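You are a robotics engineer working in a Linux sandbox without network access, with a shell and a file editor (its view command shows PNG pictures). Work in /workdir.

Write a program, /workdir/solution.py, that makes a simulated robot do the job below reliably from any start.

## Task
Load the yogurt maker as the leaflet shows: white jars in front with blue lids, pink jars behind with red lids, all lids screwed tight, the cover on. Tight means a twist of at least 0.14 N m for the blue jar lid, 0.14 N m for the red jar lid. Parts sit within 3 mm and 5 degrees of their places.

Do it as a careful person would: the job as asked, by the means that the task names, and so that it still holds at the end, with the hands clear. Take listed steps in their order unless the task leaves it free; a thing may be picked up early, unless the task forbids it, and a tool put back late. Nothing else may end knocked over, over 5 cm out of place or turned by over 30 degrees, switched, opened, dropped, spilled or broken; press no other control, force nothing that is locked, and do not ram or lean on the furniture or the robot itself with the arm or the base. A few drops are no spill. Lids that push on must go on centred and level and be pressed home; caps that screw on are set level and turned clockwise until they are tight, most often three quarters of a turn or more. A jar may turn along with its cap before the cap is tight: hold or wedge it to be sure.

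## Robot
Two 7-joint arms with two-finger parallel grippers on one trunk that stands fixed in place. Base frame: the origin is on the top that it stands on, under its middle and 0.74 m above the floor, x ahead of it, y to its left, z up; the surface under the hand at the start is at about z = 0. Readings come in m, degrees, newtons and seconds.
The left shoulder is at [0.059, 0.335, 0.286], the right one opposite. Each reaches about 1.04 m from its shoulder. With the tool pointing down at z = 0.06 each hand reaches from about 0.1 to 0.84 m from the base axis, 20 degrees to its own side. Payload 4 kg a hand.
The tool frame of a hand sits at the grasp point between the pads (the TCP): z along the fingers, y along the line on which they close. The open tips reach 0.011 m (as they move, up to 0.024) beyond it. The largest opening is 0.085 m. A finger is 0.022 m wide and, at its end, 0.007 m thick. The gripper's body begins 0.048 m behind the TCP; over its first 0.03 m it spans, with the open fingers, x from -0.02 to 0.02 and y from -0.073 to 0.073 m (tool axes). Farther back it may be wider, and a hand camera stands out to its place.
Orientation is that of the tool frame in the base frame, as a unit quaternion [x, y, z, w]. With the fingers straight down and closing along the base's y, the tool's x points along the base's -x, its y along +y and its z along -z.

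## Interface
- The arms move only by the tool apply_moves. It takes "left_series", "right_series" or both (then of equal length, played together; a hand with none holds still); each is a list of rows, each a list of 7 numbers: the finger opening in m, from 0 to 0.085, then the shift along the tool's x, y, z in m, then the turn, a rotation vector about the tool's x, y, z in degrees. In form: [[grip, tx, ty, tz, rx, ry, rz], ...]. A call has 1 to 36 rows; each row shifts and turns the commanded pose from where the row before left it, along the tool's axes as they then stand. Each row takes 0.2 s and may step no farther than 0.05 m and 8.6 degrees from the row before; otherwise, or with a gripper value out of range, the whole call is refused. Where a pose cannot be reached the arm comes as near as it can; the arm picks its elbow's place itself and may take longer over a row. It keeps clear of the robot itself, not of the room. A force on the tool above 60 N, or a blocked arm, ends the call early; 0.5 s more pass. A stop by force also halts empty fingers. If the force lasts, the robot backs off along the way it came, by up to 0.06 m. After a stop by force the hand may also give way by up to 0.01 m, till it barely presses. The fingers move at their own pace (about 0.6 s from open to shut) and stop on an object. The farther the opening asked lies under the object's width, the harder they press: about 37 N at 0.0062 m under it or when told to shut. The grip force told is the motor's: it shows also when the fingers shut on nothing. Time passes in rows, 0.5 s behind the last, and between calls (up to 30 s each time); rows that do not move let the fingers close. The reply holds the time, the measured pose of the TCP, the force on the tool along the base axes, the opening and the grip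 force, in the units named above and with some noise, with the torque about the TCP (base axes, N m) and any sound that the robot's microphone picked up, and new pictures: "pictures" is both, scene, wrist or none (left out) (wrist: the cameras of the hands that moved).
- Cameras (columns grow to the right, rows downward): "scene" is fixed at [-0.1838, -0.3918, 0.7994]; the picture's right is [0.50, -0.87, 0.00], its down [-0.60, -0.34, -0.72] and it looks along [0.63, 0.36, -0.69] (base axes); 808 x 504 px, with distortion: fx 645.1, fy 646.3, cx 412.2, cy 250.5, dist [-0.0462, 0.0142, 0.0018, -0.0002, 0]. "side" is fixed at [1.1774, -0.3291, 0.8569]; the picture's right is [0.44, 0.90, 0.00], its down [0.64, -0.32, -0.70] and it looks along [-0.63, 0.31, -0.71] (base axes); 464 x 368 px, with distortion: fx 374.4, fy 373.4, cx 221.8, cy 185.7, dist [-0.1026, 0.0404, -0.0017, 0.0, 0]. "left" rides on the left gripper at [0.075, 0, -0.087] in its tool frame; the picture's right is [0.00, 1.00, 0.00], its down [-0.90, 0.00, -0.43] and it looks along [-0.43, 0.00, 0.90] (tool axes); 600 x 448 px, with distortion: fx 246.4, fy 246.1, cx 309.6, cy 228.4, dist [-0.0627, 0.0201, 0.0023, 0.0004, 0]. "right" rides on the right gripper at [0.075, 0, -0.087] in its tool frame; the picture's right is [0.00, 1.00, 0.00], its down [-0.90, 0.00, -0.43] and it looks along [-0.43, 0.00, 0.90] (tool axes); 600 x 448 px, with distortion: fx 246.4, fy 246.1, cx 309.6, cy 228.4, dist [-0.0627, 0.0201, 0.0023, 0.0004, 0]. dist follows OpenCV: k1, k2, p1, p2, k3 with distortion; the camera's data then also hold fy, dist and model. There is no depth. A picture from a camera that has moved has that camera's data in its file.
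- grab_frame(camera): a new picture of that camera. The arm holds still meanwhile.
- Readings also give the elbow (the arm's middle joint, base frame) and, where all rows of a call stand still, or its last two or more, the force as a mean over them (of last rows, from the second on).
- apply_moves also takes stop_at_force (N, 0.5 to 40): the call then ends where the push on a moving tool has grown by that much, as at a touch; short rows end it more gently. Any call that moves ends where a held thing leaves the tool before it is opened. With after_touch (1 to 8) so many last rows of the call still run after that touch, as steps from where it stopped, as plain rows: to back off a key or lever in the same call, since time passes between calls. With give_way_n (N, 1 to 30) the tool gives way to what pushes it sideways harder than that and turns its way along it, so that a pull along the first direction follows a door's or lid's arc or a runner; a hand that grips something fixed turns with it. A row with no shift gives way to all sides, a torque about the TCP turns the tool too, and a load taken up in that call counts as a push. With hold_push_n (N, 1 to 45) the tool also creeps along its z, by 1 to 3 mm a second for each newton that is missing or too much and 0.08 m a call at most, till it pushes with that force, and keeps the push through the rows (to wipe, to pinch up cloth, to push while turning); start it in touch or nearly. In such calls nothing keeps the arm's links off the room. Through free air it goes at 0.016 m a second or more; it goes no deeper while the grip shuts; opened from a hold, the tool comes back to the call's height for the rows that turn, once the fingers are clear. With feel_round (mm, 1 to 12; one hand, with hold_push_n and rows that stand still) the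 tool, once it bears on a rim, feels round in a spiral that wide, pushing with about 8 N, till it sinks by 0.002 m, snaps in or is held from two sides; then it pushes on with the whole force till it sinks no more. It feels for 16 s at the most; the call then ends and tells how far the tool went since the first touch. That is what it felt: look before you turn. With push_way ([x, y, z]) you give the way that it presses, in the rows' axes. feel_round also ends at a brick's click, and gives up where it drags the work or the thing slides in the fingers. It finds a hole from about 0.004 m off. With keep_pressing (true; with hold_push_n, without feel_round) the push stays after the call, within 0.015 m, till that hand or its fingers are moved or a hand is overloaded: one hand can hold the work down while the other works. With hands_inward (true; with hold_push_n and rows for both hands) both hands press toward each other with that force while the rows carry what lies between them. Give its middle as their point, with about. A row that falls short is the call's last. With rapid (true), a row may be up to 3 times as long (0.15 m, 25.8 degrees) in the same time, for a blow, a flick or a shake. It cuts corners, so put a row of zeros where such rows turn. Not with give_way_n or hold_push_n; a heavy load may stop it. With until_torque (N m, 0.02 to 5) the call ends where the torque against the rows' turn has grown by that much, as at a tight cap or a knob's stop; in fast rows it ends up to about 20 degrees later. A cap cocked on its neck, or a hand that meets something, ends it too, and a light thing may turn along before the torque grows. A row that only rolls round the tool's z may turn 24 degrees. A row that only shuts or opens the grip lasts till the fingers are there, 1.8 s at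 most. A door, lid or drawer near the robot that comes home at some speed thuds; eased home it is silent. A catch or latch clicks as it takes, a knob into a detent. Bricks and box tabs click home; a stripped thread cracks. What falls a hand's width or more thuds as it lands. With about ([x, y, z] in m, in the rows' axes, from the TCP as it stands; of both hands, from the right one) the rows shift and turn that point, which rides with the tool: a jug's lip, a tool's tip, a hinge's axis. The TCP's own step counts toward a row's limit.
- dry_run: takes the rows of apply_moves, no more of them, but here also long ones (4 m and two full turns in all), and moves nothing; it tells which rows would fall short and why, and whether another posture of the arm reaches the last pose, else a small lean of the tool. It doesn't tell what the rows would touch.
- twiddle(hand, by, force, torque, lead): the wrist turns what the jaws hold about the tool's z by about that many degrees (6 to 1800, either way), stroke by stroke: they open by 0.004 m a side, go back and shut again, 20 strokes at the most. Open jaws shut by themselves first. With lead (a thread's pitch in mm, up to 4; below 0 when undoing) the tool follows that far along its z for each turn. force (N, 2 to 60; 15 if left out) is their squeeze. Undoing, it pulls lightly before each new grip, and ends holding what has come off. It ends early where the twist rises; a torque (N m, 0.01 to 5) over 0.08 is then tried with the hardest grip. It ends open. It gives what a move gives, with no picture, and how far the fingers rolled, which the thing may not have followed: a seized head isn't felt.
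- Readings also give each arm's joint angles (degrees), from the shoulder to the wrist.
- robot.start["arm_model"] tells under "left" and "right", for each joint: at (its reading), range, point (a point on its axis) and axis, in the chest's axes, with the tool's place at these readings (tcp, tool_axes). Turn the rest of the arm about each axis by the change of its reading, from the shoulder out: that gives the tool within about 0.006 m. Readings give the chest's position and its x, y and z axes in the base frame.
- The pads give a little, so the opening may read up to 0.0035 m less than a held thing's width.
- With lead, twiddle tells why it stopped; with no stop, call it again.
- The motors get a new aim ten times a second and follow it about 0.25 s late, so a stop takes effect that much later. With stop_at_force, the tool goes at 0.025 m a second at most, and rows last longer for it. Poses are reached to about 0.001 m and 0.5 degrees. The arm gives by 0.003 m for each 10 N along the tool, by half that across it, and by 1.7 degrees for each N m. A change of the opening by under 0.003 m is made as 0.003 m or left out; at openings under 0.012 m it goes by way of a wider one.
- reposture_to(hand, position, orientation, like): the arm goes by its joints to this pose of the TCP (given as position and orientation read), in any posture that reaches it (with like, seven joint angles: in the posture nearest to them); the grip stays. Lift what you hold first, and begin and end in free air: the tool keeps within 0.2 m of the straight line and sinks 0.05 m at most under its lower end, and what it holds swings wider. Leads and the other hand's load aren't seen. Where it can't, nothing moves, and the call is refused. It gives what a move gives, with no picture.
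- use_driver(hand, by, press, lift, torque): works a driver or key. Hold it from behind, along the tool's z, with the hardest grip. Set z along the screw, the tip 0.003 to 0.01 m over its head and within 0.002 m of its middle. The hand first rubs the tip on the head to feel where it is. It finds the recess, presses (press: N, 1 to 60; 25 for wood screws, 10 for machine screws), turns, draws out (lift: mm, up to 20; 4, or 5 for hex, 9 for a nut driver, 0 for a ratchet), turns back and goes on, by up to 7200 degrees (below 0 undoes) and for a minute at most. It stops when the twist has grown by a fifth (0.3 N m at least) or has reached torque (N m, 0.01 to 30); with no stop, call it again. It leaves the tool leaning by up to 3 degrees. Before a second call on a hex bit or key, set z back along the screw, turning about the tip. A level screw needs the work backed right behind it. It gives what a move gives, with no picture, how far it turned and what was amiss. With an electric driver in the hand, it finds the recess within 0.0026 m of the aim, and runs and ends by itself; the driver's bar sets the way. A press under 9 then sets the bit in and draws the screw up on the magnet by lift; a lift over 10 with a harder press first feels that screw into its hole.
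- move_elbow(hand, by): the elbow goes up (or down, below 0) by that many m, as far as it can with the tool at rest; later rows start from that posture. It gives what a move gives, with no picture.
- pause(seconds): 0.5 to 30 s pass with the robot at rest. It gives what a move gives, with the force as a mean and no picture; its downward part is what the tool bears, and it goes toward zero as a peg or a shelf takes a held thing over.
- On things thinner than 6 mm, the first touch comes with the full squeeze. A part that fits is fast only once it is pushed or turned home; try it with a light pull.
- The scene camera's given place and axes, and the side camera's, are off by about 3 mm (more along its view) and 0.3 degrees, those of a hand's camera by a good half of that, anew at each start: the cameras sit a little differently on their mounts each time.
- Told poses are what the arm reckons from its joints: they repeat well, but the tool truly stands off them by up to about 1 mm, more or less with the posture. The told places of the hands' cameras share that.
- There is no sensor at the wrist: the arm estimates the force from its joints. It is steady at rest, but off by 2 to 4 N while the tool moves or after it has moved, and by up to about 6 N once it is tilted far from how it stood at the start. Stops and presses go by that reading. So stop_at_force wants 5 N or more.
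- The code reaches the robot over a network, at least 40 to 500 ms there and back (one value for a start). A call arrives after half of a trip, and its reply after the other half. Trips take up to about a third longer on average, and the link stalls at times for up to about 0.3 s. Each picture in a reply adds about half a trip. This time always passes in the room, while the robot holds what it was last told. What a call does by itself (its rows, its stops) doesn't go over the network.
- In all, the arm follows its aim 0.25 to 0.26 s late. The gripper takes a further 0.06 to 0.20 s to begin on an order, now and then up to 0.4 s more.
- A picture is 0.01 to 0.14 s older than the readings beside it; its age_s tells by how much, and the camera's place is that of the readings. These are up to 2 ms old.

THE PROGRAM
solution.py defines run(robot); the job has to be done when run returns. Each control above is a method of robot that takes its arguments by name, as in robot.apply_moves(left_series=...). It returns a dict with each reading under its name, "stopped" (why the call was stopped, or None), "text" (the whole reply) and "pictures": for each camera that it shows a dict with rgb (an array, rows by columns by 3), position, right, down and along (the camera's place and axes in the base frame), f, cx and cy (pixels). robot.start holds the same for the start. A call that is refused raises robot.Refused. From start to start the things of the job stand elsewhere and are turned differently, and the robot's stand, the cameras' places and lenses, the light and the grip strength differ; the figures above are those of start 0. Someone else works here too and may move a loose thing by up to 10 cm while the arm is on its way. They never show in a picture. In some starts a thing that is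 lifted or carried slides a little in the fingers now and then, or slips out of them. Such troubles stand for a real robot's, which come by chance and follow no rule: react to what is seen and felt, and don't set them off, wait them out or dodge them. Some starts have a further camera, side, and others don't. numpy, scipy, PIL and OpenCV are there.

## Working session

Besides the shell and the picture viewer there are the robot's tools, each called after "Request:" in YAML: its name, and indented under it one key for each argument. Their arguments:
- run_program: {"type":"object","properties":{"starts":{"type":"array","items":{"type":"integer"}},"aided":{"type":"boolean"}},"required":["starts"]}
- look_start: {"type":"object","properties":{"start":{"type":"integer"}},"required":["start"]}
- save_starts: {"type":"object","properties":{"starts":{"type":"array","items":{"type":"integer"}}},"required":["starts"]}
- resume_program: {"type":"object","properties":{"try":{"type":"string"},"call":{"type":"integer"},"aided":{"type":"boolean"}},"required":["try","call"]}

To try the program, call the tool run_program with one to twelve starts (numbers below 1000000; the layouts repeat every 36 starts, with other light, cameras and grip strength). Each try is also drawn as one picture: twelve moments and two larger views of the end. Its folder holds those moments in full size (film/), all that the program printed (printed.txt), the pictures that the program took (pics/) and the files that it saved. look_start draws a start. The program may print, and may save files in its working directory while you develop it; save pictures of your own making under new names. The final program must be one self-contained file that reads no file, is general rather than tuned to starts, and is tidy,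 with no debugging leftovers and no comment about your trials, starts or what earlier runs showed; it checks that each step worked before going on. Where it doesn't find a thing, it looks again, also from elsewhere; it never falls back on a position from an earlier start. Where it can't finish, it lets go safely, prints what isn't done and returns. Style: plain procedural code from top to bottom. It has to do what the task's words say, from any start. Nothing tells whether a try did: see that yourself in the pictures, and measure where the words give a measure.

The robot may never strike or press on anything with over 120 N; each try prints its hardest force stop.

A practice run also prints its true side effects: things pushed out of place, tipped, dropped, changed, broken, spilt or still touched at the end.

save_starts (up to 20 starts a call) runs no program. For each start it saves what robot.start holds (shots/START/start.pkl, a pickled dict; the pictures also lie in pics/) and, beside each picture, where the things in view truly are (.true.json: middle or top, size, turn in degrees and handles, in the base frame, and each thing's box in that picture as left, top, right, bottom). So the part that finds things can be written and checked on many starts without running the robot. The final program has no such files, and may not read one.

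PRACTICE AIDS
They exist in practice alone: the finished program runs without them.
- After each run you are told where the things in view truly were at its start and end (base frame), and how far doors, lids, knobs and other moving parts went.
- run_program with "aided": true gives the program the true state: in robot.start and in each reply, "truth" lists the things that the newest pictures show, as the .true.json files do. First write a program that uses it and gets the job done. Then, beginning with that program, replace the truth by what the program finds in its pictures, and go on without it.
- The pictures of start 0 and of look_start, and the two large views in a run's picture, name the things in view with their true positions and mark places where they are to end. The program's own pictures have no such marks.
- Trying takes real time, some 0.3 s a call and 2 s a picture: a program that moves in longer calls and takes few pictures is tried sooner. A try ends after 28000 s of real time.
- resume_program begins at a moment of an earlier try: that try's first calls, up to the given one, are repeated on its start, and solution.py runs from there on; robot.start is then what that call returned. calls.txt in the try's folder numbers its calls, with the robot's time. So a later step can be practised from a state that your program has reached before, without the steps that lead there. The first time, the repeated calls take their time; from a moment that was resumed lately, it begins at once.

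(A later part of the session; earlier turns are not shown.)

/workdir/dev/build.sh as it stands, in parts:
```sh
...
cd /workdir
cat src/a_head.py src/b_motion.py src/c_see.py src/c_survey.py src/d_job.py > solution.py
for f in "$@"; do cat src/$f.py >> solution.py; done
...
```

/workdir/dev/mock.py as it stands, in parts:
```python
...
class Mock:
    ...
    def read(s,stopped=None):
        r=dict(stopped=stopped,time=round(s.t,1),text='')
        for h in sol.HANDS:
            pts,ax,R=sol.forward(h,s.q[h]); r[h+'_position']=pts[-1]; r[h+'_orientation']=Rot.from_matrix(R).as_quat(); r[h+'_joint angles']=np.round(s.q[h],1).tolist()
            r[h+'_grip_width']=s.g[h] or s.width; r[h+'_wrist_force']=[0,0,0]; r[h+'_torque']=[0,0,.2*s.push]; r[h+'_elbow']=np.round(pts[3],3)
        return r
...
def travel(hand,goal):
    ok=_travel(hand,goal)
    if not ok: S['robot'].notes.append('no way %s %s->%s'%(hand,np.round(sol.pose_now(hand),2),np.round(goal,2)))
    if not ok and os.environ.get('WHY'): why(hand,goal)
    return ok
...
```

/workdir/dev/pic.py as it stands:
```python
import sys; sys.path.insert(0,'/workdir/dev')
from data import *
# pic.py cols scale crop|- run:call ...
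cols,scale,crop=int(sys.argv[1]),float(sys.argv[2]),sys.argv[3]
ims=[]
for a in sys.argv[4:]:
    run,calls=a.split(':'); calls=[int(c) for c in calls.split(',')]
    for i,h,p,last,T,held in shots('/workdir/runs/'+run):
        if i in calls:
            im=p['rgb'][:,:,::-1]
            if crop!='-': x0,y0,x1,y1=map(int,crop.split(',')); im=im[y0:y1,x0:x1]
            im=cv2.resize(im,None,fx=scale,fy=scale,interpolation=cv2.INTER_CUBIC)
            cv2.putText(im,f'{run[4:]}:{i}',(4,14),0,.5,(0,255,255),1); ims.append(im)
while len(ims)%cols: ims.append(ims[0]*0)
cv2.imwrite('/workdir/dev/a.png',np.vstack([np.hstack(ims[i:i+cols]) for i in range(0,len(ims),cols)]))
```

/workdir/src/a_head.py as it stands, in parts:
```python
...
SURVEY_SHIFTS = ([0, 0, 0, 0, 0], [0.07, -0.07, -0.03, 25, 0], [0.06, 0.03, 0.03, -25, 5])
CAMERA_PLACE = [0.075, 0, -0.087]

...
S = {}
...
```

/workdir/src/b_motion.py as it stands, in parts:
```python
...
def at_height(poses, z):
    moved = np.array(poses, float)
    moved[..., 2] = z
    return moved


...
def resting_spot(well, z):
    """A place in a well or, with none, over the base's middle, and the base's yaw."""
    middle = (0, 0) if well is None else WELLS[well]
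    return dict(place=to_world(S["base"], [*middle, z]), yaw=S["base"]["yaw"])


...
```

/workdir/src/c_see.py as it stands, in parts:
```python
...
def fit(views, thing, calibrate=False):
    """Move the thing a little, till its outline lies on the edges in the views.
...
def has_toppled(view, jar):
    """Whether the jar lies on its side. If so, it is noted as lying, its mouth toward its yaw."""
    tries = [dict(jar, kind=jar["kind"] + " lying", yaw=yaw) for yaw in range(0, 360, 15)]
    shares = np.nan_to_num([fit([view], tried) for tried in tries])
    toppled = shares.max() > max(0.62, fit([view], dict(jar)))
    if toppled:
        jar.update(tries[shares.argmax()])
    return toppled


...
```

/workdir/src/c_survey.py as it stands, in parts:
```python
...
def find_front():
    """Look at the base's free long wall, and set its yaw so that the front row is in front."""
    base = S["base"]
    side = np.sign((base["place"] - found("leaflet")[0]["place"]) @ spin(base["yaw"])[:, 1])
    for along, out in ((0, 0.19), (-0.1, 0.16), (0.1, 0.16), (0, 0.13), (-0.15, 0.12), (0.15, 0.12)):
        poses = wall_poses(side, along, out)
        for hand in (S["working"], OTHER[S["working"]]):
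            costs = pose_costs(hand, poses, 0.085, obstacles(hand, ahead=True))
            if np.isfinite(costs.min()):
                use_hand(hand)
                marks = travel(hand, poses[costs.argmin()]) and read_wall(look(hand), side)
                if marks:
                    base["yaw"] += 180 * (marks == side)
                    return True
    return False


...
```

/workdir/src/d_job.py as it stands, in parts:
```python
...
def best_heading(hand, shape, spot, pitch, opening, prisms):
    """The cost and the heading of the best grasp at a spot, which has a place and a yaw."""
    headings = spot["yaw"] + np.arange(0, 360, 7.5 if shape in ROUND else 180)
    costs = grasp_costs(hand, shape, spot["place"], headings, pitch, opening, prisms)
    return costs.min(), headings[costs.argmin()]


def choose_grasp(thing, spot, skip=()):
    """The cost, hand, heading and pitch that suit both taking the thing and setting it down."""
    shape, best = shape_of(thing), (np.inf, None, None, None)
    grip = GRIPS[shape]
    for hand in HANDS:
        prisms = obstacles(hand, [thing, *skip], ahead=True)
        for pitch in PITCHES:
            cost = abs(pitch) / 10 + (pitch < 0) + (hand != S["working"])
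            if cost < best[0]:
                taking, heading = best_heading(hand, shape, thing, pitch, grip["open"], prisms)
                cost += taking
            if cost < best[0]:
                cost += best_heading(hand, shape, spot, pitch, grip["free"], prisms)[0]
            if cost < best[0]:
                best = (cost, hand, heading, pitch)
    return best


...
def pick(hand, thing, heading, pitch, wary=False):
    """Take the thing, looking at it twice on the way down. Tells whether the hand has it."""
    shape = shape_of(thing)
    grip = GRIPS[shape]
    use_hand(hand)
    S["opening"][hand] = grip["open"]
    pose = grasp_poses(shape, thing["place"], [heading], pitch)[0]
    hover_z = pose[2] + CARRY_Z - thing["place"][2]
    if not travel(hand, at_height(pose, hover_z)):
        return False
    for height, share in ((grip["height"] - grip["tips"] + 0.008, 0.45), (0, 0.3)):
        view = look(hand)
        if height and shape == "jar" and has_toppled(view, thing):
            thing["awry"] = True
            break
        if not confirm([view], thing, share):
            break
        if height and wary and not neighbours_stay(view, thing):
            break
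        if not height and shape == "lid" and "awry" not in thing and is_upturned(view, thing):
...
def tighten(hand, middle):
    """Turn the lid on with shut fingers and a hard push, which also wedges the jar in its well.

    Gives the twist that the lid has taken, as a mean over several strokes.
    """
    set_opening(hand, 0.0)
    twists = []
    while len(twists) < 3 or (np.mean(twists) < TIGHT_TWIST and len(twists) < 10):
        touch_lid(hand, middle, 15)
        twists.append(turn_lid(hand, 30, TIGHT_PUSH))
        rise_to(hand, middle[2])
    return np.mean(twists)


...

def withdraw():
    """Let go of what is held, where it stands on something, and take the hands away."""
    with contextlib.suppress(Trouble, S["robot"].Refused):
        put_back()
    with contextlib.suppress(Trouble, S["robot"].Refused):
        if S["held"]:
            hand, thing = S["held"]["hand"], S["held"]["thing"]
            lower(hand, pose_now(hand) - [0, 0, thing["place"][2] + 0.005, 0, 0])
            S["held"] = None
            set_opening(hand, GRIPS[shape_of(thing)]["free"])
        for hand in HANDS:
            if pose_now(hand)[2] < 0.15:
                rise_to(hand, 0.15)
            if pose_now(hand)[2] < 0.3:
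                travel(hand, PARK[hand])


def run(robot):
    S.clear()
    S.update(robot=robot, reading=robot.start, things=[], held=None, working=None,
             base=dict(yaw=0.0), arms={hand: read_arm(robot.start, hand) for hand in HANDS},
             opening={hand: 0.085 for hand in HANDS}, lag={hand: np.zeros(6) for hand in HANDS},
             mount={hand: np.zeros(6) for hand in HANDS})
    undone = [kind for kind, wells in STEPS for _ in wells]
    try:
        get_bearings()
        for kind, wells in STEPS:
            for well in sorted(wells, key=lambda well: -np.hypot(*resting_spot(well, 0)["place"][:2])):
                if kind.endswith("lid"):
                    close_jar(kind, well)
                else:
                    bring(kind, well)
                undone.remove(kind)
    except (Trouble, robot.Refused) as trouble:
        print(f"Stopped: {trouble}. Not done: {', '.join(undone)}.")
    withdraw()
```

```bash
cd /workdir; for s in 15 23 32; do echo == $s; grep -v " lower \| confirm base True" runs/032_start$s/events.txt | cut -c1-130 | tail -n +8; done
```

```text
== 15
[58 t106] search 6 []
[61 t120] confirm pink jar True q0.88 [0.2292 0.0302 0.    ] err [ 0.2 -0.8  0. ]
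[63 t124] confirm pink jar True q0.93 [0.2291 0.0301 0.    ] err [ 0.1 -0.9  0. ]
[66 t131] PICK True pink jar right 68 0 0.0533 
[70 t137] DROP pink jar
[84 t156] search 6 []
[87 t171] confirm pink jar True q0.72 [0.2336 0.0117 0.    ] err [-0.4 -0.3  0. ]
[89 t175] confirm pink jar True q0.82 [0.2333 0.0119 0.    ] err [-0.7 -0.1  0. ]
[92 t182] PICK True pink jar right 75 0 0.054 
[101 t198] PUT True pink jar 5 off [0. 0.] yaw -74.6
[103 t201] confirm pink jar True q0.82 [ 0.367  -0.0155  0.    ] err [-1.   0.5  0. ]
[105 t206] confirm pink jar True q0.80 [ 0.3679 -0.0154  0.    ] err [-0.1  0.6  0. ]
[108 t211] PICK True pink jar right 8 0 0.0533 
[112 t217] DROP pink jar
[124 t229] search 6 []
[127 t245] TOPPLED [0.322 0.06  0.   ] 120
[128 t246] PICK False pink jar lying right 45 0 0.0769 AWRY
[131 t257] confirm pink jar lying True q0.91 [0.3226 0.0597 0.    ] err [-0.4 -0.3 10. ] TILT 90
[133 t260] confirm pink jar lying True q0.93 [0.3228 0.0593 0.    ] err [-0.2 -0.7 10. ] TILT 90
[136 t267] PICK True pink jar lying right 120 0 0.0536 AWRY
[147 t292] confirm pink jar lying True q1.00 [ 0.3688 -0.2471  0.    ] err [1.8 2.9 7. ] TILT 90
[149 t296] confirm pink jar lying True q0.97 [ 0.3688 -0.2471  0.    ] err [1.8 2.9 7. ] TILT 90
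[152 t302] PICK True pink jar lying left 210 55.0 0.0536 AWRY
[159 t314] turned over left [ 0.368 -0.247  0.103]
[172 t330] search 6 []
[175 t343] confirm pink jar True q0.90 [ 0.3708 -0.2451  0.    ] err [0.8 1.9 0. ]
[177 t347] confirm pink jar True q0.88 [ 0.3706 -0.2452  0.    ] err [0.6 1.8 0. ]
[180 t354] PICK True pink jar left 300 0 0.054 
[187 t367] PUT True pink jar 4 off [0. 0.] yaw 29.9
[189 t370] confirm pink jar True q0.82 [ 0.2615 -0.0672  0.    ] err [0.5 1.8 0. ]
[191 t374] confirm pink jar True q0.90 [ 0.2614 -0.0676  0.    ] err [0.4 1.4 0. ]
[194 t380] PICK True pink jar left 308 0 0.054 
[197 t384] TEXT heard: thud
[198 t387] DROP pink jar
[210 t400] search 6 []
[213 t412] TOPPLED [ 0.188 -0.112  0.   ] 211
[214 t413] PICK False pink jar lying left 285 0 0.076 AWRY
[218 t428] confirm pink jar lying True q0.78 [ 0.1864 -0.1148  0.    ] err [-0.6 -0.8 10. ] TILT 90
[220 t432] confirm pink jar lying True q0.72 [ 0.1857 -0.1151  0.    ] err [-1.3 -1.1 10. ] TILT 90
[223 t439] PICK True pink jar lying right 391 -15 0.0533 AWRY
[234 t465] confirm pink jar lying True q1.00 [ 0.3704 -0.2515  0.    ] err [ 1.4  1.5 11. ] TILT 90
[236 t468] confirm pink jar lying True q0.97 [ 0.3703 -0.2513  0.    ] err [ 1.3  1.7 11. ] TILT 90
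[239 t476] PICK True pink jar lying left 210 -35.0 0.0533 AWRY
[246 t490] turned over left [ 0.37  -0.251  0.105]
[262 t512] search 6 []
[265 t524] confirm pink jar True q0.88 [ 0.3706 -0.2515  0.    ] err [0.6 1.5 0. ]
[267 t528] confirm pink jar True q0.88 [ 0.3706 -0.2515  0.    ] err [0.6 1.5 0. ]
[270 t535] PICK True pink jar left 300 0 0.0533 
[277 t548] PUT True pink jar 3 off [0. 0.] yaw 44.7
[280 t552] confirm white jar True q0.85 [ 0.338  -0.1002  0.    ] err [1.  1.8 0. ]
[282 t556] confirm white jar True q0.95 [ 0.3382 -0.1001  0.    ] err [1.2 1.9 0. ]
[285 t563] PICK True white jar left 300 0 0.054 
[289 t569] DROP white jar
[303 t585] search 6 []
[305 t597] confirm white jar True q0.85 [ 0.1866 -0.2001  0.    ] err [0.6 1.9 0. ]
[307 t602] confirm white jar True q0.93 [ 0.1863 -0.1998  0.    ] err [0.3 2.2 0. ]
[310 t606] STOP stopped in row 5 (left hand): the held thing left the tool; the commanded pose is now the measured one
[311 t609] PICK False white jar left 292 0 0.0 
[325 t626] search 6 []
[327 t637] confirm white jar True q0.80 [ 0.1913 -0.2013  0.    ] err [1.3 1.7 0. ]
[329 t642] confirm white jar True q0.90 [ 0.1914 -0.2014  0.    ] err [1.4 1.6 0. ]
[332 t648] PICK True white jar left 292 0 0.0536 
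[339 t662] PUT True white jar 2 off [0. 0.] yaw -7.6
[341 t665] TOPPLED [ 0.352 -0.017  0.   ] 79
[342 t666] PICK False white jar lying left 345 0 0.076 AWRY
[344 t674] confirm white jar lying endwise True q1.00 [ 0.3529 -0.0173  0.    ] err [-0.1  1.7 10. ] TILT 90
[346 t677] confirm white jar lying endwise True q0.72 [ 0.3563 -0.0179  0.    ] err [ 3.3  1.1 10. ] TILT 90
[349 t684] PICK True white jar lying endwise left -11 0 0.0655 AWRY
[355 t698] made room for white jar lying endwise
[369 t715] search 6 []
[372 t729] TOPPLED [ 0.367 -0.248  0.   ] 30
[373 t731] PICK False white jar lying left 300 0 0.0752 AWRY
[377 t746] confirm white jar lying True q0.87 [ 0.3659 -0.25    0.    ] err [-0.1  1.  11. ] TILT 90
[379 t750] confirm white jar lying True q0.96 [ 0.3653 -0.2504  0.    ] err [-0.7  0.6 11. ] TILT 90
[382 t756] PICK True white jar lying right 30 0 0.0536 AWRY
[390 t777] confirm white jar lying True q0.81 [ 0.6034 -0.2551  0.    ] err [ 0.4  0.9 11. ] TILT 90
[392 t781] confirm white jar lying True q0.90 [ 0.6028 -0.2534  0.    ] err [-0.2  2.6 11. ] TILT 90
[395 t788] PICK True white jar lying right 105 55.0 0.0536 AWRY
[401 t799] turned over right [ 0.603 -0.253  0.106]
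[414 t814] search 6 []
[416 t824] confirm white jar True q0.70 [ 0.6035 -0.2542  0.    ] err [-0.5  0.8  0. ]
[418 t828] confirm white jar True q0.90 [ 0.6039 -0.2544  0.    ] err [-0.1  0.6  0. ]
[421 t834] PICK True white jar right 8 0 0.0536 
[425 t840] DROP white jar
[439 t858] search 6 []
[442 t871] confirm white jar False q0.38 [ 0.6784 -0.1498  0.    ] err [-1.1 -3.9  6. ] TILT 79
[443 t872] PICK False white jar right 15 0 0.076 
[455 t886] search 6 []
[457 t896] confirm white jar False q0.40 [ 0.6782 -0.1499  0.    ] err [-0.8 -3.4  6. ] TILT 79
[458 t897] PICK False white jar right 15 0 0.076 
[470 t911] search 6 []
[472 t923] confirm white jar False q0.40 [ 0.6781 -0.1498  0.    ] err [-1.8 -3.8  6. ] TILT 79
[473 t924] PICK False white jar right 15 0 0.076 
[485 t938] search 6 []
[488 t952] confirm white jar False q0.25 [ 0.6807 -0.1524  0.    ] err [-1.5 -3.3  6. ] TILT 79
[489 t952] PICK False white jar right 15 0 0.076 
[501 t967] search 6 []
[503 t978] confirm white jar False q0.45 [ 0.6784 -0.1495  0.    ] err [-0.9 -3.2  6. ] TILT 79
[504 t980] PICK False white jar right 15 0 0.076 
[516 t996] search 6 []
[518 t1008] confirm white jar False q0.38 [ 0.6781 -0.1499  0.    ] err [-0.9 -2.6  6. ] TILT 79
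[519 t1010] PICK False white jar right 15 0 0.076 
[531 t1024] search 6 []
[534 t1037] confirm white jar False q0.38 [ 0.6768 -0.159   0.    ] err [-1.8 -3.4  6. ] TILT 79
[535 t1038] PICK False white jar right 15 0 0.076 
[547 t1052] search 6 []
== 23
[46 t92] TEXT heard: thud
[47 t95] DROP pink jar
[60 t111] search 6 []
[63 t125] confirm pink jar True q0.76 [ 0.3187 -0.0359  0.    ] err [-0.3  1.1  0. ]
[65 t129] confirm pink jar True q0.79 [ 0.3188 -0.0358  0.    ] err [-0.2  1.2  0. ]
[68 t135] PICK True pink jar right 52 0 0.0533 
[76 t150] PUT True pink jar 5 off [0. 0.] yaw 37.3
[79 t158] confirm pink jar True q0.85 [ 0.1446 -0.0778  0.    ] err [-0.4  0.2  0. ]
[81 t162] confirm pink jar True q0.88 [ 0.1446 -0.0779  0.    ] err [-0.4  0.1  0. ]
[84 t169] PICK True pink jar left 285 0 0.0536 
[88 t174] DROP pink jar
[102 t191] search 6 []
[105 t203] TOPPLED [ 0.2   -0.149  0.   ] 309
[106 t204] PICK False pink jar lying left 262 0 0.0767 AWRY
[109 t218] confirm pink jar lying True q1.00 [ 0.2002 -0.1485  0.    ] err [0.2 0.5 6. ] TILT 90
[111 t222] confirm pink jar lying True q0.93 [ 0.2002 -0.1484  0.    ] err [0.2 0.6 6. ] TILT 90
[114 t229] PICK True pink jar lying right 489 -15 0.0533 AWRY
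[124 t256] confirm pink jar lying True q0.91 [ 0.5662 -0.5641  0.    ] err [1.2 0.9 4. ] TILT 90
[126 t260] confirm pink jar lying True q0.96 [ 0.5657 -0.5645  0.    ] err [0.7 0.5 4. ] TILT 90
[129 t266] PICK True pink jar lying right 75 -35.0 0.0533 AWRY
[136 t280] turned over right [ 0.566 -0.566  0.104]
[148 t296] search 6 []
[150 t306] confirm pink jar True q0.82 [ 0.5658 -0.564   0.    ] err [-0.2 -0.   0. ]
[152 t311] confirm pink jar True q0.93 [ 0.566  -0.5642  0.    ] err [ 0.  -0.2  0. ]
[155 t317] PICK True pink jar right 338 0 0.054 
[163 t333] PUT True pink jar 4 off [0. 0.] yaw 60.1
[165 t336] confirm pink jar True q0.93 [0.2647 0.1848 0.    ] err [-0.3  0.8  0. ]
[167 t340] confirm pink jar True q0.82 [0.2646 0.185  0.    ] err [-0.4  1.   0. ]
[170 t346] PICK True pink jar right 75 15 0.054 
[174 t352] DROP pink jar
[187 t368] search 6 []
[189 t377] TOPPLED [0.324 0.214 0.   ] 28
[190 t378] PICK False pink jar lying left 322 0 0.0767 AWRY
[194 t392] no travel right [  0.321   0.218   0.141 117.676 -30.   ]
[194 t392] PICK False pink jar lying endwise right 118 -30 0.0799 AWRY
[194 t392] made room for pink jar lying endwise
[207 t406] search 6 []
[209 t416] TOPPLED [0.323 0.214 0.   ] 28
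[210 t417] PICK False pink jar lying left 322 0 0.0767 AWRY
[214 t431] no travel right [  0.321   0.218   0.141 117.959 -30.   ]
[214 t431] PICK False pink jar lying endwise right 118 -30 0.0799 AWRY
[214 t431] made room for pink jar lying endwise
[227 t446] search 6 []
[229 t455] TOPPLED [0.323 0.214 0.   ] 28
[230 t456] PICK False pink jar lying left 322 0 0.0767 AWRY
[234 t470] no travel right [  0.321   0.218   0.141 117.733 -30.   ]
[234 t470] PICK False pink jar lying endwise right 118 -30 0.0799 AWRY
[234 t470] made room for pink jar lying endwise
[248 t486] search 6 []
[250 t495] TOPPLED [0.323 0.214 0.   ] 28
[251 t496] PICK False pink jar lying left 322 0 0.0767 AWRY
[255 t510] no travel right [  0.321   0.218   0.141 118.099 -30.   ]
[255 t510] PICK False pink jar lying endwise right 118 -30 0.0799 AWRY
[255 t510] made room for pink jar lying endwise
[268 t524] search 6 []
[270 t534] TOPPLED [0.324 0.214 0.   ] 28
[271 t535] PICK False pink jar lying left 322 0 0.0767 AWRY
[275 t549] no travel right [  0.321   0.218   0.141 117.58  -30.   ]
[275 t549] PICK False pink jar lying endwise right 118 -30 0.0799 AWRY
[275 t549] made room for pink jar lying endwise
[289 t565] search 6 []
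[292 t576] TOPPLED [0.324 0.214 0.   ] 28
[293 t577] PICK False pink jar lying left 322 0 0.0767 AWRY
[299 t593] no travel right [  0.321   0.218   0.141 117.669 -30.   ]
[299 t593] PICK False pink jar lying endwise right 118 -30 0.0799 AWRY
[299 t593] made room for pink jar lying endwise
[312 t607] search 6 []
[314 t617] TOPPLED [0.324 0.214 0.   ] 28
[315 t618] PICK False pink jar lying left 322 0 0.0767 AWRY
[321 t635] no travel right [  0.321   0.219   0.141 117.542 -30.   ]
[321 t635] PICK False pink jar lying endwise right 118 -30 0.0799 AWRY
[321 t635] made room for pink jar lying endwise
[334 t650] search 6 []
[336 t660] TOPPLED [0.323 0.214 0.   ] 28
[337 t661] PICK False pink jar lying left 322 0 0.0767 AWRY
[341 t676] no travel right [  0.321   0.218   0.141 118.033 -30.   ]
[341 t676] PICK False pink jar lying endwise right 118 -30 0.0799 AWRY
[341 t676] made room for pink jar lying endwise
[354 t689] search 6 []
[356 t698] TOPPLED [0.323 0.214 0.   ] 28
[357 t700] PICK False pink jar lying left 322 0 0.0767 AWRY
[361 t714] no travel right [  0.321   0.218   0.141 117.589 -30.   ]
[361 t714] PICK False pink jar lying endwise right 118 -30 0.0799 AWRY
[361 t714] made room for pink jar lying endwise
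[374 t728] search 6 []
== 32
[50 t108] DROP pink jar
[65 t134] search 6 []
[67 t145] confirm pink jar True q0.82 [0.3757 0.0967 0.    ] err [-1.3  0.7  0. ]
[69 t150] confirm pink jar False q0.00 [0.3757 0.0967 0.    ] err [-24.3 -75.3   0. ]
[70 t152] PICK False pink jar left 322 0 0.0764 
[84 t173] search 6 []
[86 t183] confirm pink jar True q0.82 [0.3984 0.1717 0.    ] err [-1.6 -0.3  0. ]
[88 t188] confirm pink jar True q0.95 [0.3988 0.1717 0.    ] err [-1.2 -0.3  0. ]
[91 t196] PICK True pink jar left 338 0 0.0536 
[98 t212] PUT True pink jar 5 off [0. 0.] yaw 22.4
[100 t216] confirm pink jar True q0.75 [0.3367 0.3173 0.    ] err [-1.3  0.3  0. ]
[102 t221] confirm pink jar True q0.91 [0.3374 0.3168 0.    ] err [-0.6 -0.2  0. ]
[105 t229] PICK True pink jar left 0 0 0.054 
[109 t235] DROP pink jar
[123 t256] search 6 []
[126 t273] TOPPLED [0.256 0.352 0.   ] 156
[127 t274] PICK False pink jar lying right 68 15 0.076 AWRY
[132 t294] confirm pink jar lying endwise True q0.81 [0.256 0.352 0.   ] err [0. 1. 6.] TILT 90
[134 t298] confirm pink jar lying endwise True q0.67 [0.2571 0.3544 0.    ] err [1.1 3.4 6. ] TILT 90
[137 t306] PICK True pink jar lying endwise left 66 -30 0.0655 AWRY
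[144 t324] made room for pink jar lying endwise
[160 t352] search 6 []
[162 t363] TOPPLED [0.417 0.491 0.   ] 105
[163 t365] PICK False pink jar lying left 22 0 0.0751 AWRY
[168 t384] confirm pink jar lying True q0.86 [0.419  0.4909 0.    ] err [ 1.  -0.1  6. ] TILT 90
[170 t389] confirm pink jar lying True q0.86 [0.4191 0.4909 0.    ] err [ 1.1 -0.1  6. ] TILT 90
[173 t395] STOP stopped in row 6 (right hand): the held thing left the tool; the commanded pose is now the measured one
[174 t398] PICK False pink jar lying right 105 55 0.0 AWRY
[174 t398] turned over right [0.42  0.491 0.104]
[190 t429] search 6 []
[192 t440] TOPPLED [0.388 0.507 0.   ] 102
[193 t443] PICK False pink jar lying left 30 0 0.0751 AWRY
[199 t464] confirm pink jar lying True q0.93 [0.39   0.5071 0.    ] err [ 1.   0.1 11. ] TILT 90
[201 t469] confirm pink jar lying True q0.89 [0.3906 0.5071 0.    ] err [ 1.6  0.1 11. ] TILT 90
[204 t476] PICK True pink jar lying right 102 45 0.0528 AWRY
[216 t518] confirm pink jar lying True q0.87 [ 0.4062 -0.7224  0.    ] err [ 1.2  1.6 11. ] TILT 90
[218 t522] confirm pink jar lying True q0.80 [ 0.407  -0.7226  0.    ] err [ 2.   1.4 11. ] TILT 90
[221 t530] PICK True pink jar lying right 210 -35.0 0.0532 AWRY
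[227 t544] turned over right [ 0.407 -0.723  0.105]
[242 t572] search 6 []
[245 t585] confirm pink jar True q0.65 [ 0.4041 -0.7214  0.    ] err [-0.9  2.6  0. ]
[247 t590] confirm pink jar True q0.85 [ 0.4054 -0.7226  0.    ] err [0.4 1.4 0. ]
[250 t598] PICK True pink jar right 315 0 0.0536 
[257 t615] PUT True pink jar 4 off [0. 0.] yaw 7.3
[259 t620] TOPPLED [0.144 0.248 0.   ] 95
[260 t622] PICK False pink jar lying right 315 -15 0.076 AWRY
[262 t629] confirm pink jar lying True q0.89 [0.1456 0.2484 0.    ] err [ 0.6  2.4 11. ] TILT 90
[264 t633] confirm pink jar lying True q0.61 [0.145  0.2492 0.    ] err [-0.   3.2 11. ] TILT 90
[267 t641] PICK True pink jar lying right 275 -30 0.0536 AWRY
[276 t665] confirm pink jar lying True q0.98 [0.1396 0.1822 0.    ] err [ 0.6  0.2 11. ] TILT 90
[278 t670] confirm pink jar lying True q0.72 [0.1406 0.182  0.    ] err [ 1.6 -0.  11. ] TILT 90
[281 t678] PICK True pink jar lying right 180 -35.0 0.054 AWRY
[289 t695] turned over right [0.141 0.182 0.104]
[303 t718] search 6 []
[306 t734] confirm pink jar True q0.78 [0.1409 0.1828 0.    ] err [-0.1  0.8  0. ]
[308 t739] confirm pink jar True q0.93 [0.1416 0.1826 0.    ] err [0.6 0.6 0. ]
[311 t746] PICK True pink jar right 345 0 0.054 
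[315 t753] DROP pink jar
[328 t775] search 6 ['pink jar']
[341 t805] search 12 ['pink jar']
[355 t837] search 12 ['pink jar']
```

```bash
cd /workdir; cat dev/t21.py; python3 dev/pic.py 3 0.8 - 032_start15:442,457,472 032_start23:189 032_start32:306,308
```

```text
import sys; sys.path.insert(0,'/workdir/dev')
from vis import *
import re
ims=[]
for run in sys.argv[1:]:
    run='/workdir/runs/'+run; begin(run); L=pickle.load(open(run+'/log.pkl','rb'))['log']
    calls={int(m[1]):m[2] for m in re.finditer(r'\[(\d+) t\d+\] confirm (\w+ jar) (True|False)',open(run+'/events.txt').read())}
    out=[]
    for i,h,p,last,T,held in shots(run):
        if i not in calls or held or last[h+'_position'][2]<.12: continue
        S.update(reading=last,mount=L[i]['mount'],things=L[i]['things']); v=s.make_view(h,p)
        jar=min(s.found(calls[i]),key=lambda t:np.linalg.norm(t['place'][:2]-last[h+'_position'][:2]))
        true=min([t for t in T if t['kind']==calls[i]],key=lambda t:np.linalg.norm(t['place'][:2]-jar['place'][:2]))
        t0=time.time(); up=s.fit([v],dict(jar)); tries=[dict(jar,kind=jar['kind']+' lying',yaw=float(y)) for y in range(0,360,15)]
        q=np.nan_to_num([s.fit([v],t) for t in tries]); b=tries[q.argmax()]
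        other=max(x for x,t in zip(q,tries) if abs(s.wrap(t['yaw']-b['yaw']))>30)
        if true['tilt']>10:
            out.append('\n  %d LYING up %.2f ly %.2f other %.2f yaw %.0f err %s %.1fs'%(i,up,q.max(),other,b['yaw'],np.round((b['place']-true['place'])[:2]*1e3,1),time.time()-t0))
            c=np.int32(s.project(v,b['place']+[0,0,.027])); ims.append(draw(v,[b],scale=3,crop=(c[0]-50,c[1]-50,c[0]+50,c[1]+50)))
        else: out.append('%.2f/%.2f'%(up,q.max()))
    print(run[-11:],' '.join(out),flush=True)
if ims: sheet([i for i in ims if i.shape==(300,300,3)][::max(1,len(ims)//12)][:12],4)
```

View /workdir/dev/a.png

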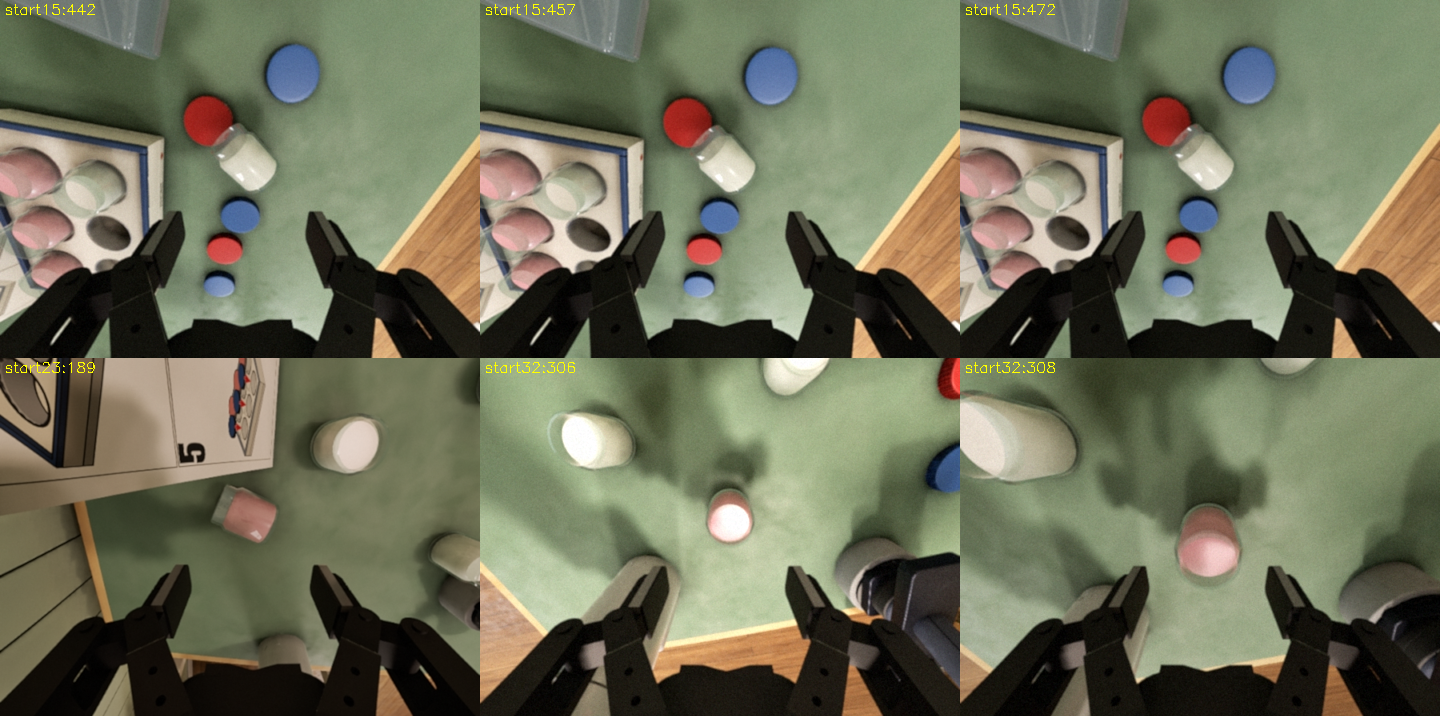

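```bash
cd /workdir; python3 dev/t21.py 032_start15 032_start16 032_start19 032_start34 2>&1 | cut -c1-200; cat dev/mock.py
```

```text
032_start15 0.90/0.40 0.88/0.43 0.72/0.41 0.82/0.50 0.90/0.39 0.82/0.39 0.88/0.43 0.85/0.50 0.85/0.52 0.80/0.43 0.70/0.46 
  442 LYING up 0.38 ly 0.51 other 0.46 yaw 59 err [-3.1 -1.2] 0.1s 
  457 LYING up 0.40 ly 0.51 other 0.34 yaw 60 err [-3.  -1.1] 0.2s 
  472 LYING up 0.40 ly 0.54 other 0.40 yaw 60 err [-3.6 -1.3] 0.2s 
  488 LYING up 0.25 ly 0.54 other 0.37 yaw 59 err [-3.  -1.4] 0.2s 
  503 LYING up 0.45 ly 0.53 other 0.38 yaw 60 err [-3.  -1.4] 0.2s 
  518 LYING up 0.38 ly 0.51 other 0.49 yaw 60 err [-3.6 -1.2] 0.2s 
  534 LYING up 0.38 ly 0.51 other 0.39 yaw 60 err [-3.7 -1. ] 0.2s
032_start16 0.88/0.41 0.85/0.41 0.88/0.41 0.90/0.37 0.88/0.41 0.85/0.41 0.85/0.43 0.90/0.41 0.88/0.46 0.75/0.43 0.78/0.43 0.88/0.48 0.78/0.41
032_start19 0.80/0.41 0.82/0.42 0.85/0.39 0.85/0.48 0.82/0.41 0.80/0.41 0.85/0.43 0.80/0.41 
  338 LYING up 0.55 ly 0.54 other 0.47 yaw 333 err [-3.1  2.5] 0.1s 0.75/0.41 0.72/0.39 0.80/0.39 0.80/0.43
032_start34 0.85/0.43 0.78/0.61 0.88/0.41 0.88/0.41 0.88/0.41 0.75/0.43 0.93/0.39 0.93/0.41 0.88/0.46 0.90/0.48 0.88/0.41 0.93/0.46
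"""Kinematic stand-in for the robot: checks the planning on all layouts (optionally with things moved)."""
import sys,pickle,time,io,contextlib,types,copy,os; sys.path.insert(0,'/workdir/dev')
os.environ['OMP_NUM_THREADS']='1'; os.environ['OPENBLAS_NUM_THREADS']='1'
import numpy as np
from scipy.spatial.transform import Rotation as Rot
from survey import truth
from data import things
sol=types.ModuleType('s'); exec(compile(''.join(open('/workdir/src/'+f).read() for f in ['a_head.py','b_motion.py','c_see.py','c_survey.py','d_job.py']),'all','exec'),sol.__dict__)
S=sol.S
def pose_of(p,R): return np.r_[p,sol.heading_of(R),np.degrees(np.arctan2(R[2,0],-R[2,2]))]
class Mock:
    class Refused(Exception): pass
    def __init__(s,n,seed):
        s.start=pickle.load(open(f'/workdir/shots/{n}/start.pkl','rb')); s.T=things(truth(n)); s.seed=seed
        s.q={h:np.array(s.start[h+'_joint angles']) for h in sol.HANDS}; s.g={h:.085 for h in sol.HANDS}; s.t=0; s.calls=0; s.pics=0; s.rep=0; s.el=0; s.roll=0; s.width=.054; s.notes=[]; s.push=0
    def read(s,stopped=None):
        r=dict(stopped=stopped,time=round(s.t,1),text='')
        for h in sol.HANDS:
            pts,ax,R=sol.forward(h,s.q[h]); r[h+'_position']=pts[-1]; r[h+'_orientation']=Rot.from_matrix(R).as_quat(); r[h+'_joint angles']=np.round(s.q[h],1).tolist()
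            r[h+'_grip_width']=s.g[h] or s.width; r[h+'_wrist_force']=[0,0,0]; r[h+'_torque']=[0,0,.2*s.push]; r[h+'_elbow']=np.round(pts[3],3)
        return r
    def apply_moves(s,left_series=None,right_series=None,**k):
        s.calls+=1; s.push='hold_push_n' in k
        for h,rows in(('left',left_series),('right',right_series)):
            if not rows: continue
            assert 1<=len(rows)<=36
            pts,ax,R=sol.forward(h,s.q[h]); p=pts[-1]
            for row in rows:
                row=np.array(row); s.g[h]=row[0]
                assert np.linalg.norm(row[1:4])<=.05 and (np.linalg.norm(row[4:])<=8.6 or (not row[1:6].any() and abs(row[6])<=24)),row
                p=p+R@row[1:4]; R=R@Rot.from_rotvec(row[4:],degrees=True).as_matrix(); stop=None
                floor=.0775-min(s.roll,450)/450*.005+.014+sol.tip_reach(row[0])
                if 'stop_at_force' in k and row[0] in(.036,0) and not S['held'] and .09<p[2]<floor: p[2]=floor; stop='touch'
                s.q[h]=sol.track(h,s.q[h],pose_of(p,R)[None])[0]
                pts=sol.forward(h,s.q[h])[0]
                if sol.joint_room(h,s.q[h])<0 or np.linalg.norm(pts[-1]-p)>.003: s.notes.append('LIMIT %s %s %s'%(h,np.round(s.q[h]),np.round(p,3)))
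                s.eb=max(getattr(s,'eb',-1),pts[3][1]) if s.calls>1 else -1; s.t+=max(.2,np.linalg.norm(row[1:4])/.025*('stop_at_force' in k))
                if 'hold_push_n' in k: s.roll+=row[6]
                if stop: s.t+=.8; return s.read(stop)
        s.t+=.8; return s.read()
    def reposture_to(s,hand,position,orientation,like):
        pose=pose_of(position,Rot.from_quat(orientation).as_matrix())
        s.q[hand]=sol.track(hand,np.array(like),np.array([pose,pose]))[-1]; s.t+=2; s.rep+=1; s.calls+=1; return s.read()
    def move_elbow(s,hand,by):
        pose=sol.pose_now(hand); up=sol.elbow_up(hand,pose); s.el+=1; s.calls+=1; s.t+=2
        for _ in range(30):
            hinges=sol.forward(hand,np.array([s.q[hand],up]))[1][:,3]
            if hinges[0]@hinges[1]>np.cos(np.radians(24)): break
            s.q[hand]=sol.track(hand,s.q[hand]+.1*(up-s.q[hand]),np.array([pose,pose]))[-1]
        return s.read()
def look(hand): S['robot'].pics+=1; return {}
def search(views):
    m=S['robot']
    for t in S['things']:
        if 'endwise' in t['kind']: t['lay']=t['yaw']+90; m.plans.append('END')
        t['kind']=' '.join(t['kind'].split()[:2]); t.pop('awry',0)
    if not S['things']:
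        S['things']=m.T; S['base']=sol.found('base')[0]
        if m.seed:
            rng=np.random.default_rng(m.seed)
            for t in m.T:
                if sol.shape_of(t) in('jar','lid') and rng.random()<.5:
                    for _ in range(20):
                        a=rng.uniform(0,6.3); p=t['place']+rng.uniform(.04,.1)*np.array([np.cos(a),np.sin(a),0])
                        if min(sol.distances(p+[0,0,.01],r) for r in sol.standing_prisms([t]))>.047: t['place']=p; break
    elif not os.environ.get('FLIP') and not os.environ.get('LIE'): m.notes.append('resurvey')
    return []
def bare(views):
    P=np.dstack([*sol.GRID,0*sol.GRID[0]])[::13,::13].reshape(-1,3); lf=sol.found('leaflet')[0]; y=(P-lf['place'])@sol.spin(lf['yaw'])[:,1]
    P=P[(y>-.55)&(y<-.1)&(P[:,0]>0)&(P[:,0]<.9)&(P[:,1]>-.75)&(P[:,1]<.5)]
    d=np.min([sol.distances(P+[0,0,.01],r) for r in sol.standing_prisms()],0)
    return [dict(place=p,yaw=0.) for p in P[d>.05] if sol.has_room(p)]
sol.bare_spots=bare
sol.look=look; sol.search=search; sol.confirm=lambda *a:True; sol.fit=lambda *a,**k:1.0; sol.read_wall=lambda v,side:-side
_travel=sol.travel; _pick=sol.pick; _choose=sol.choose_grasp
def travel(hand,goal):
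    ok=_travel(hand,goal)
    if not ok: S['robot'].notes.append('no way %s %s->%s'%(hand,np.round(sol.pose_now(hand),2),np.round(goal,2)))
    if not ok and os.environ.get('WHY'): why(hand,goal)
    return ok
def why(hand,goal):
    s=sol; P=lambda *a:print(*a,file=sys.stderr)
    P('WHY',hand,'from',np.round(s.pose_now(hand),3),np.round(s.joints_now(hand)),'to',np.round(goal,3),np.round(s.elbow_up(hand,goal)))
    for k,w in enumerate(s.ways(hand,goal)):
        if k not in (0,1,2,3,8,10,16): continue
        q=np.vstack([s.joints_now(hand),s.track(hand,s.joints_now(hand),w)]); room=s.joint_room(hand,q); ob=s.obstacles(hand)
        near=s.gaps(hand,q,np.vstack([s.pose_now(hand),w]),S['opening'][hand],ob); bad=near-np.minimum(.004,near[0]-.002); i,j=np.unravel_index(bad.argmin(),bad.shape)
        c=s.forward(hand,q)[0]; e=(c[:,3]-c[:,1])@s.spin(s.found('leaflet')[0]['yaw'])[:,1]
        P('   ',k,'reach %.3f'%np.linalg.norm(s.wrist_offset(hand,w),axis=1).max(),'room %.0f@%d/%d'%(room.min(),room.argmin(),len(w)),np.round(q[room.argmin()]),'end',np.round(q[-1]),'elbow %.3f..%.3f max %.3f'%(e[0],e[-1],e.max()),'gap %.3f@%d ob%d'%(near[i,j],i,j),np.round(ob[j][:3],2))
def pick(hand,thing,heading,pitch,*a):
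    S['want']=thing if a else None
    m=S['robot']; m.width=sol.GRIPS[sol.shape_of(thing)]['width']; os.environ.get('PLANS') and m.plans.append('%s%d:%.0f'%(hand[0],pitch,m.costs.get(id(thing),0))); return _pick(hand,thing,heading,pitch,*a)
def choose(thing,*a):
    r=_choose(thing,*a); S['robot'].costs[id(thing)]=r[0]; return r
_screw=sol.run_down
def screw(*a): S['robot'].roll=0; return _screw(*a)
sol.run_down=screw
def upturned(v,t):
    return bool(os.environ.get('FLIP')) and t.get('lay',1) is not None
sol.is_upturned=upturned
def toppled(v,t):
    if not os.environ.get('LIE') or t.get('lay',1) is None or t is not S.get('want'): return False
    t.setdefault('lay',np.random.default_rng(int(abs(t['place'][0])*1e5)+int(os.environ['LIE'])).uniform(0,360)); t.update(kind=t['kind']+' lying',yaw=t['lay']); return True
sol.has_toppled=toppled
_move=sol.move; _turn=sol.turn_up; _room=sol.make_room
def move(thing,spots):
    p=thing['place']; r=_move(thing,spots); S['robot'].plans.append('<%s %d>'%(r and '%.2f%s%d'%(np.linalg.norm(r['place']-p),r.get('hand','R')[0],r['yaw']),len(spots))); return r
def turn(thing):
    p=thing['place']; _turn(thing)
    if np.linalg.norm(thing['place']-p)>.01: thing['lay']=None; thing['place']=thing['place']*[1,1,0]
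sol.move=move; sol.turn_up=turn
sol.travel=travel; sol.pick=pick; sol.choose_grasp=choose
def one(a):
    n,seed=a; m=Mock(n,seed); m.plans=[]; m.costs={}; t=time.time(); out=io.StringIO()
    with contextlib.redirect_stdout(out): sol.run(m)
    return ' '.join(map(str,[n,'cpu %.0f sim %.0f rep %d el %d ey %.3f'%(time.time()-t,m.t,m.rep,m.el,m.eb),' '.join(m.plans),m.notes[:3] or '',out.getvalue().strip()]))
if __name__=='__main__':
    from multiprocessing import Pool
    seed=int(os.environ.get('SEED',0)); starts=[int(a) for a in sys.argv[1:]] or range(36)
    for o in Pool(2).imap(one,[(n,seed and seed*100+n) for n in starts]): print(o,flush=True)
```

```bash
cd /workdir; python3 - <<'E'
import re
p='src/c_see.py'; s=open(p).read()
s=s.replace("toppled = shares.max() > max(0.62, fit([view], dict(jar)))","toppled = shares.max() > max(0.48, fit([view], dict(jar)))")
open(p,'w').write(s)
p='src/d_job.py'; s=open(p).read()
s=s.replace('''def choose_grasp(thing, spot, skip=()):''','''def dead_end(hand, pitch, place):
    """Whether the hand has already found no way to this place at this pitch."""
    return any((hand, pitch) == (tried_hand, tried_pitch) and np.linalg.norm(place - there) < 0.02
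               for tried_hand, tried_pitch, there in S["dead ends"])


def choose_grasp(thing, spot, skip=()):''')
open(p,'w').write(s)
E
grep -n "no travel" runs/03[01]_*/events.txt runs/02[6-9]_*/events.txt | cut -c1-140 | head -30
```

```text
runs/031_start13/events.txt:59:[221 t471] no travel right [ 0.474  0.123  0.13  35.559 15.   ]
runs/031_start15/events.txt:2:[16 t26] no travel left [ 0.4   0.31  0.5  -4.   25.  ]
runs/031_start15/events.txt:6:[25 t50] no travel left [ 0.4   0.31  0.5  -4.   25.  ]
runs/031_start18/events.txt:2:[16 t26] no travel left [ 0.4   0.31  0.5  -4.   25.  ]
runs/031_start33/events.txt:152:[592 t1357] no travel left [ 0.4   0.31  0.5  -4.   25.  ]
runs/027_start1/events.txt:183:[746 t1569] no travel left [ 0.4   0.31  0.5  -4.   25.  ]
```

```bash
cd /workdir; python3 - <<'E'
p='src/d_job.py'; s=open(p).read()
s=s.replace('''    """Whether the hand has already found no way to this place at this pitch."""
    return any((hand, pitch) == (tried_hand, tried_pitch) and np.linalg.norm(place - there) < 0.02
               for tried_hand, tried_pitch, there in S["dead ends"])
''','''    """Whether the hand has twice found no way to this place at this pitch."""
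    return sum(tried == (hand, pitch) and np.linalg.norm(there - place) < 0.02
               for tried, there in S["missed"]) > 1
''')
s=s.replace('''            if cost < best[0]:
                taking, heading = best_heading(hand, shape, thing, pitch, grip["open"], prisms)
                cost += taking
''','''            if cost >= best[0] or dead_end(hand, pitch, thing["place"]):
                continue
            taking, heading = best_heading(hand, shape, thing, pitch, grip["open"], prisms)
            cost += taking
''')
s=s.replace('''    if not travel(hand, at_height(pose, hover_z)):
        return False
''','''    if not travel(hand, at_height(pose, hover_z)):
        S["missed"].append(((hand, pitch), thing["place"]))
        return False
''')
s=s.replace('''    S.update(robot=robot, reading=robot.start, things=[], held=None, working=None,
''','''    S.update(robot=robot, reading=robot.start, things=[], held=None, working=None, missed=[],
''')
s=s.replace('''            for well in sorted(wells, key=lambda well: -np.hypot(*resting_spot(well, 0)["place"][:2])):
''','''            for well in sorted(wells, key=distance_from_trunk, reverse=True):
''')
s=s.replace('''def withdraw():''','''def distance_from_trunk(well):
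    return np.linalg.norm(resting_spot(well, 0)["place"])


def withdraw():''')
s=s.replace("len(twists) < 10):","len(twists) < 12):")
open(p,'w').write(s)
E
awk 'length>100{print FILENAME":"FNR": "length}' src/[a-d]_*.py; (time python3 dev/mock.py 2>&1 | cut -c1-150 | grep -v "ey [0-9.]*  *$" ) 2>&1 | tail; (time FLIP=1 python3 dev/mock.py 0 1 2 8 17 23 29 32 33 35 2>&1 | cut -c1-220) 2>&1 | tail -14
```

```text
src/c_survey.py:104: 101
src/c_truth.py:2: 101
src/c_truth.py:8: 130
src/c_truth.py:14: 101
src/c_truth.py:23: 145
1 cpu 7 sim 1058 rep 15 el 4 ey 0.337  ['no way left [ 0.53  0.08  0.19 -2.   45.  ]->[  0.41   0.26   0.5  -40.    10.  ]'] 
8 cpu 7 sim 1063 rep 16 el 4 ey 0.338  ['no way left [  0.58   0.07   0.19 -13.    45.  ]->[  0.41   0.26   0.5  -40.    10.  ]'] 
12 cpu 6 sim 1058 rep 13 el 4 ey 0.337  ['LIMIT left [ 87.  35.  72. 117. -65.  17.  32.] [0.562 0.078 0.218]'] 
26 cpu 6 sim 1074 rep 15 el 3 ey 0.347  ['LIMIT left [ 83.  38.  74. 114. -68.  22.  35.] [0.582 0.1   0.223]'] 
33 cpu 7 sim 1066 rep 14 el 3 ey 0.349  ['no way left [ 0.59  0.09  0.19 -4.   45.  ]->[  0.41   0.26   0.5  -40.    10.  ]'] 

real	2m9.164s
user	4m14.164s
sys	0m0.158s
0 cpu 39 sim 1667 rep 42 el 9 ey 0.337 <0.10r105 134> <0.19r90 93> <0.20r105 124> <0.08l225 111> <0.11l210 164> <0.10r105 192>  
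1 cpu 40 sim 1637 rep 23 el 9 ey 0.337 <0.23r90 101> <0.11r270 95> <0.22r90 140> <0.09l30 203> <0.09r105 244> <0.08r285 266> ['no way left [ 0.53  0.08  0.19 -2.   45.  ]->[  0.41   0.26   0.5  -40.    10.  ]'] 
2 cpu 42 sim 1645 rep 38 el 7 ey 0.337 <0.13r60 130> <0.33r60 102> <0.46r60 60> <0.17r60 128> <0.38r60 147> <0.09l195 191>  
8 cpu 43 sim 1630 rep 23 el 10 ey 0.339 <0.10r105 145> <0.13r90 120> <0.31r105 146> <0.13l210 186> <0.12r105 323> <0.20r90 322> ['no way left [  0.58   0.07   0.19 -13.    45.  ]->[  0.41   0.26   0.5  -40.    10.  ]'] 
17 cpu 47 sim 1697 rep 44 el 9 ey 0.337 <0.09l180 9> <0.11r30 14> <0.54r315 9> <0.25r150 38> <0.41r315 107> <0.35l195 88>  
23 cpu 40 sim 1653 rep 34 el 9 ey 0.337 <0.26r60 123> <0.10r75 85> <0.46r60 83> <0.18r60 106> <0.38r60 125> <0.45r75 147>  
29 cpu 47 sim 1716 rep 46 el 12 ey 0.347 <0.19r180 5> <0.26r315 8> <0.45r180 6> <0.25r300 25> <0.40r165 52> <0.52r300 53>  
32 cpu 68 sim 1787 rep 59 el 18 ey 0.344 <0.48r225 68> <0.34r45 42> <0.63r60 33> <0.24r180 47> <0.31r180 70> <None 73> <0.47r180 77> ['LIMIT left [ 25.  57.   8. 100. -27.  79. 175.] [0.259 0.137 0.049]', 'LIMIT left [ 2
33 cpu 54 sim 1642 rep 26 el 9 ey 0.338 <0.15r105 194> <0.16r90 154> <0.32r105 173> <0.08l225 235> <0.08r105 372> <0.24r90 400> ['no way left [ 0.59  0.09  0.19 -4.   45.  ]->[  0.41   0.26   0.5  -40.    10.  ]'] 
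35 cpu 54 sim 1643 rep 22 el 6 ey 0.339 <0.16r105 130> <0.18r90 64> <0.39r120 74> <0.13l210 170> <0.18l45 356> <0.09r270 324>  

real	4m10.808s
user	7m50.652s
sys	0m0.120s
```

```bash
cd /workdir; python3 - <<'E'
p='src/c_survey.py'; s=open(p).read()
s=s.replace('''    for along, out in ((0, 0.19), (-0.1, 0.16), (0.1, 0.16), (0, 0.13), (-0.15, 0.12), (0.15, 0.12)):
''','''    for along, out in WALL_VIEWS:
''')
open(p,'w').write(s)
p='src/a_head.py'; s=open(p).read()
s=s.replace('''CAMERA_PLACE =''','''WALL_VIEWS = ((0, 0.19), (-0.1, 0.16), (0.1, 0.16), (0, 0.13), (-0.15, 0.12), (0.15, 0.12))
CAMERA_PLACE =''')
open(p,'w').write(s)
E
dev/build.sh log; cat dev/sum.sh
```

```text
#!/bin/bash
# per run: lids (strokes, height, twist/n), feel events
for r in "$@"; do echo -n "$(basename $r): "; awk '/ turn /{ if($6==16) n++; else {m++; s+=$10}} /run down to/{h=$6} /TIGHT/{printf "%d|%s|%.2f/%d ", n,substr(h,4),s/m,m; n=0;m=0;s=0} /FEEL/{f=f" "$4 ":" substr(($4=="cover")?$6:$7,4)} END{print " feel" f}' $r/events.txt; done
```

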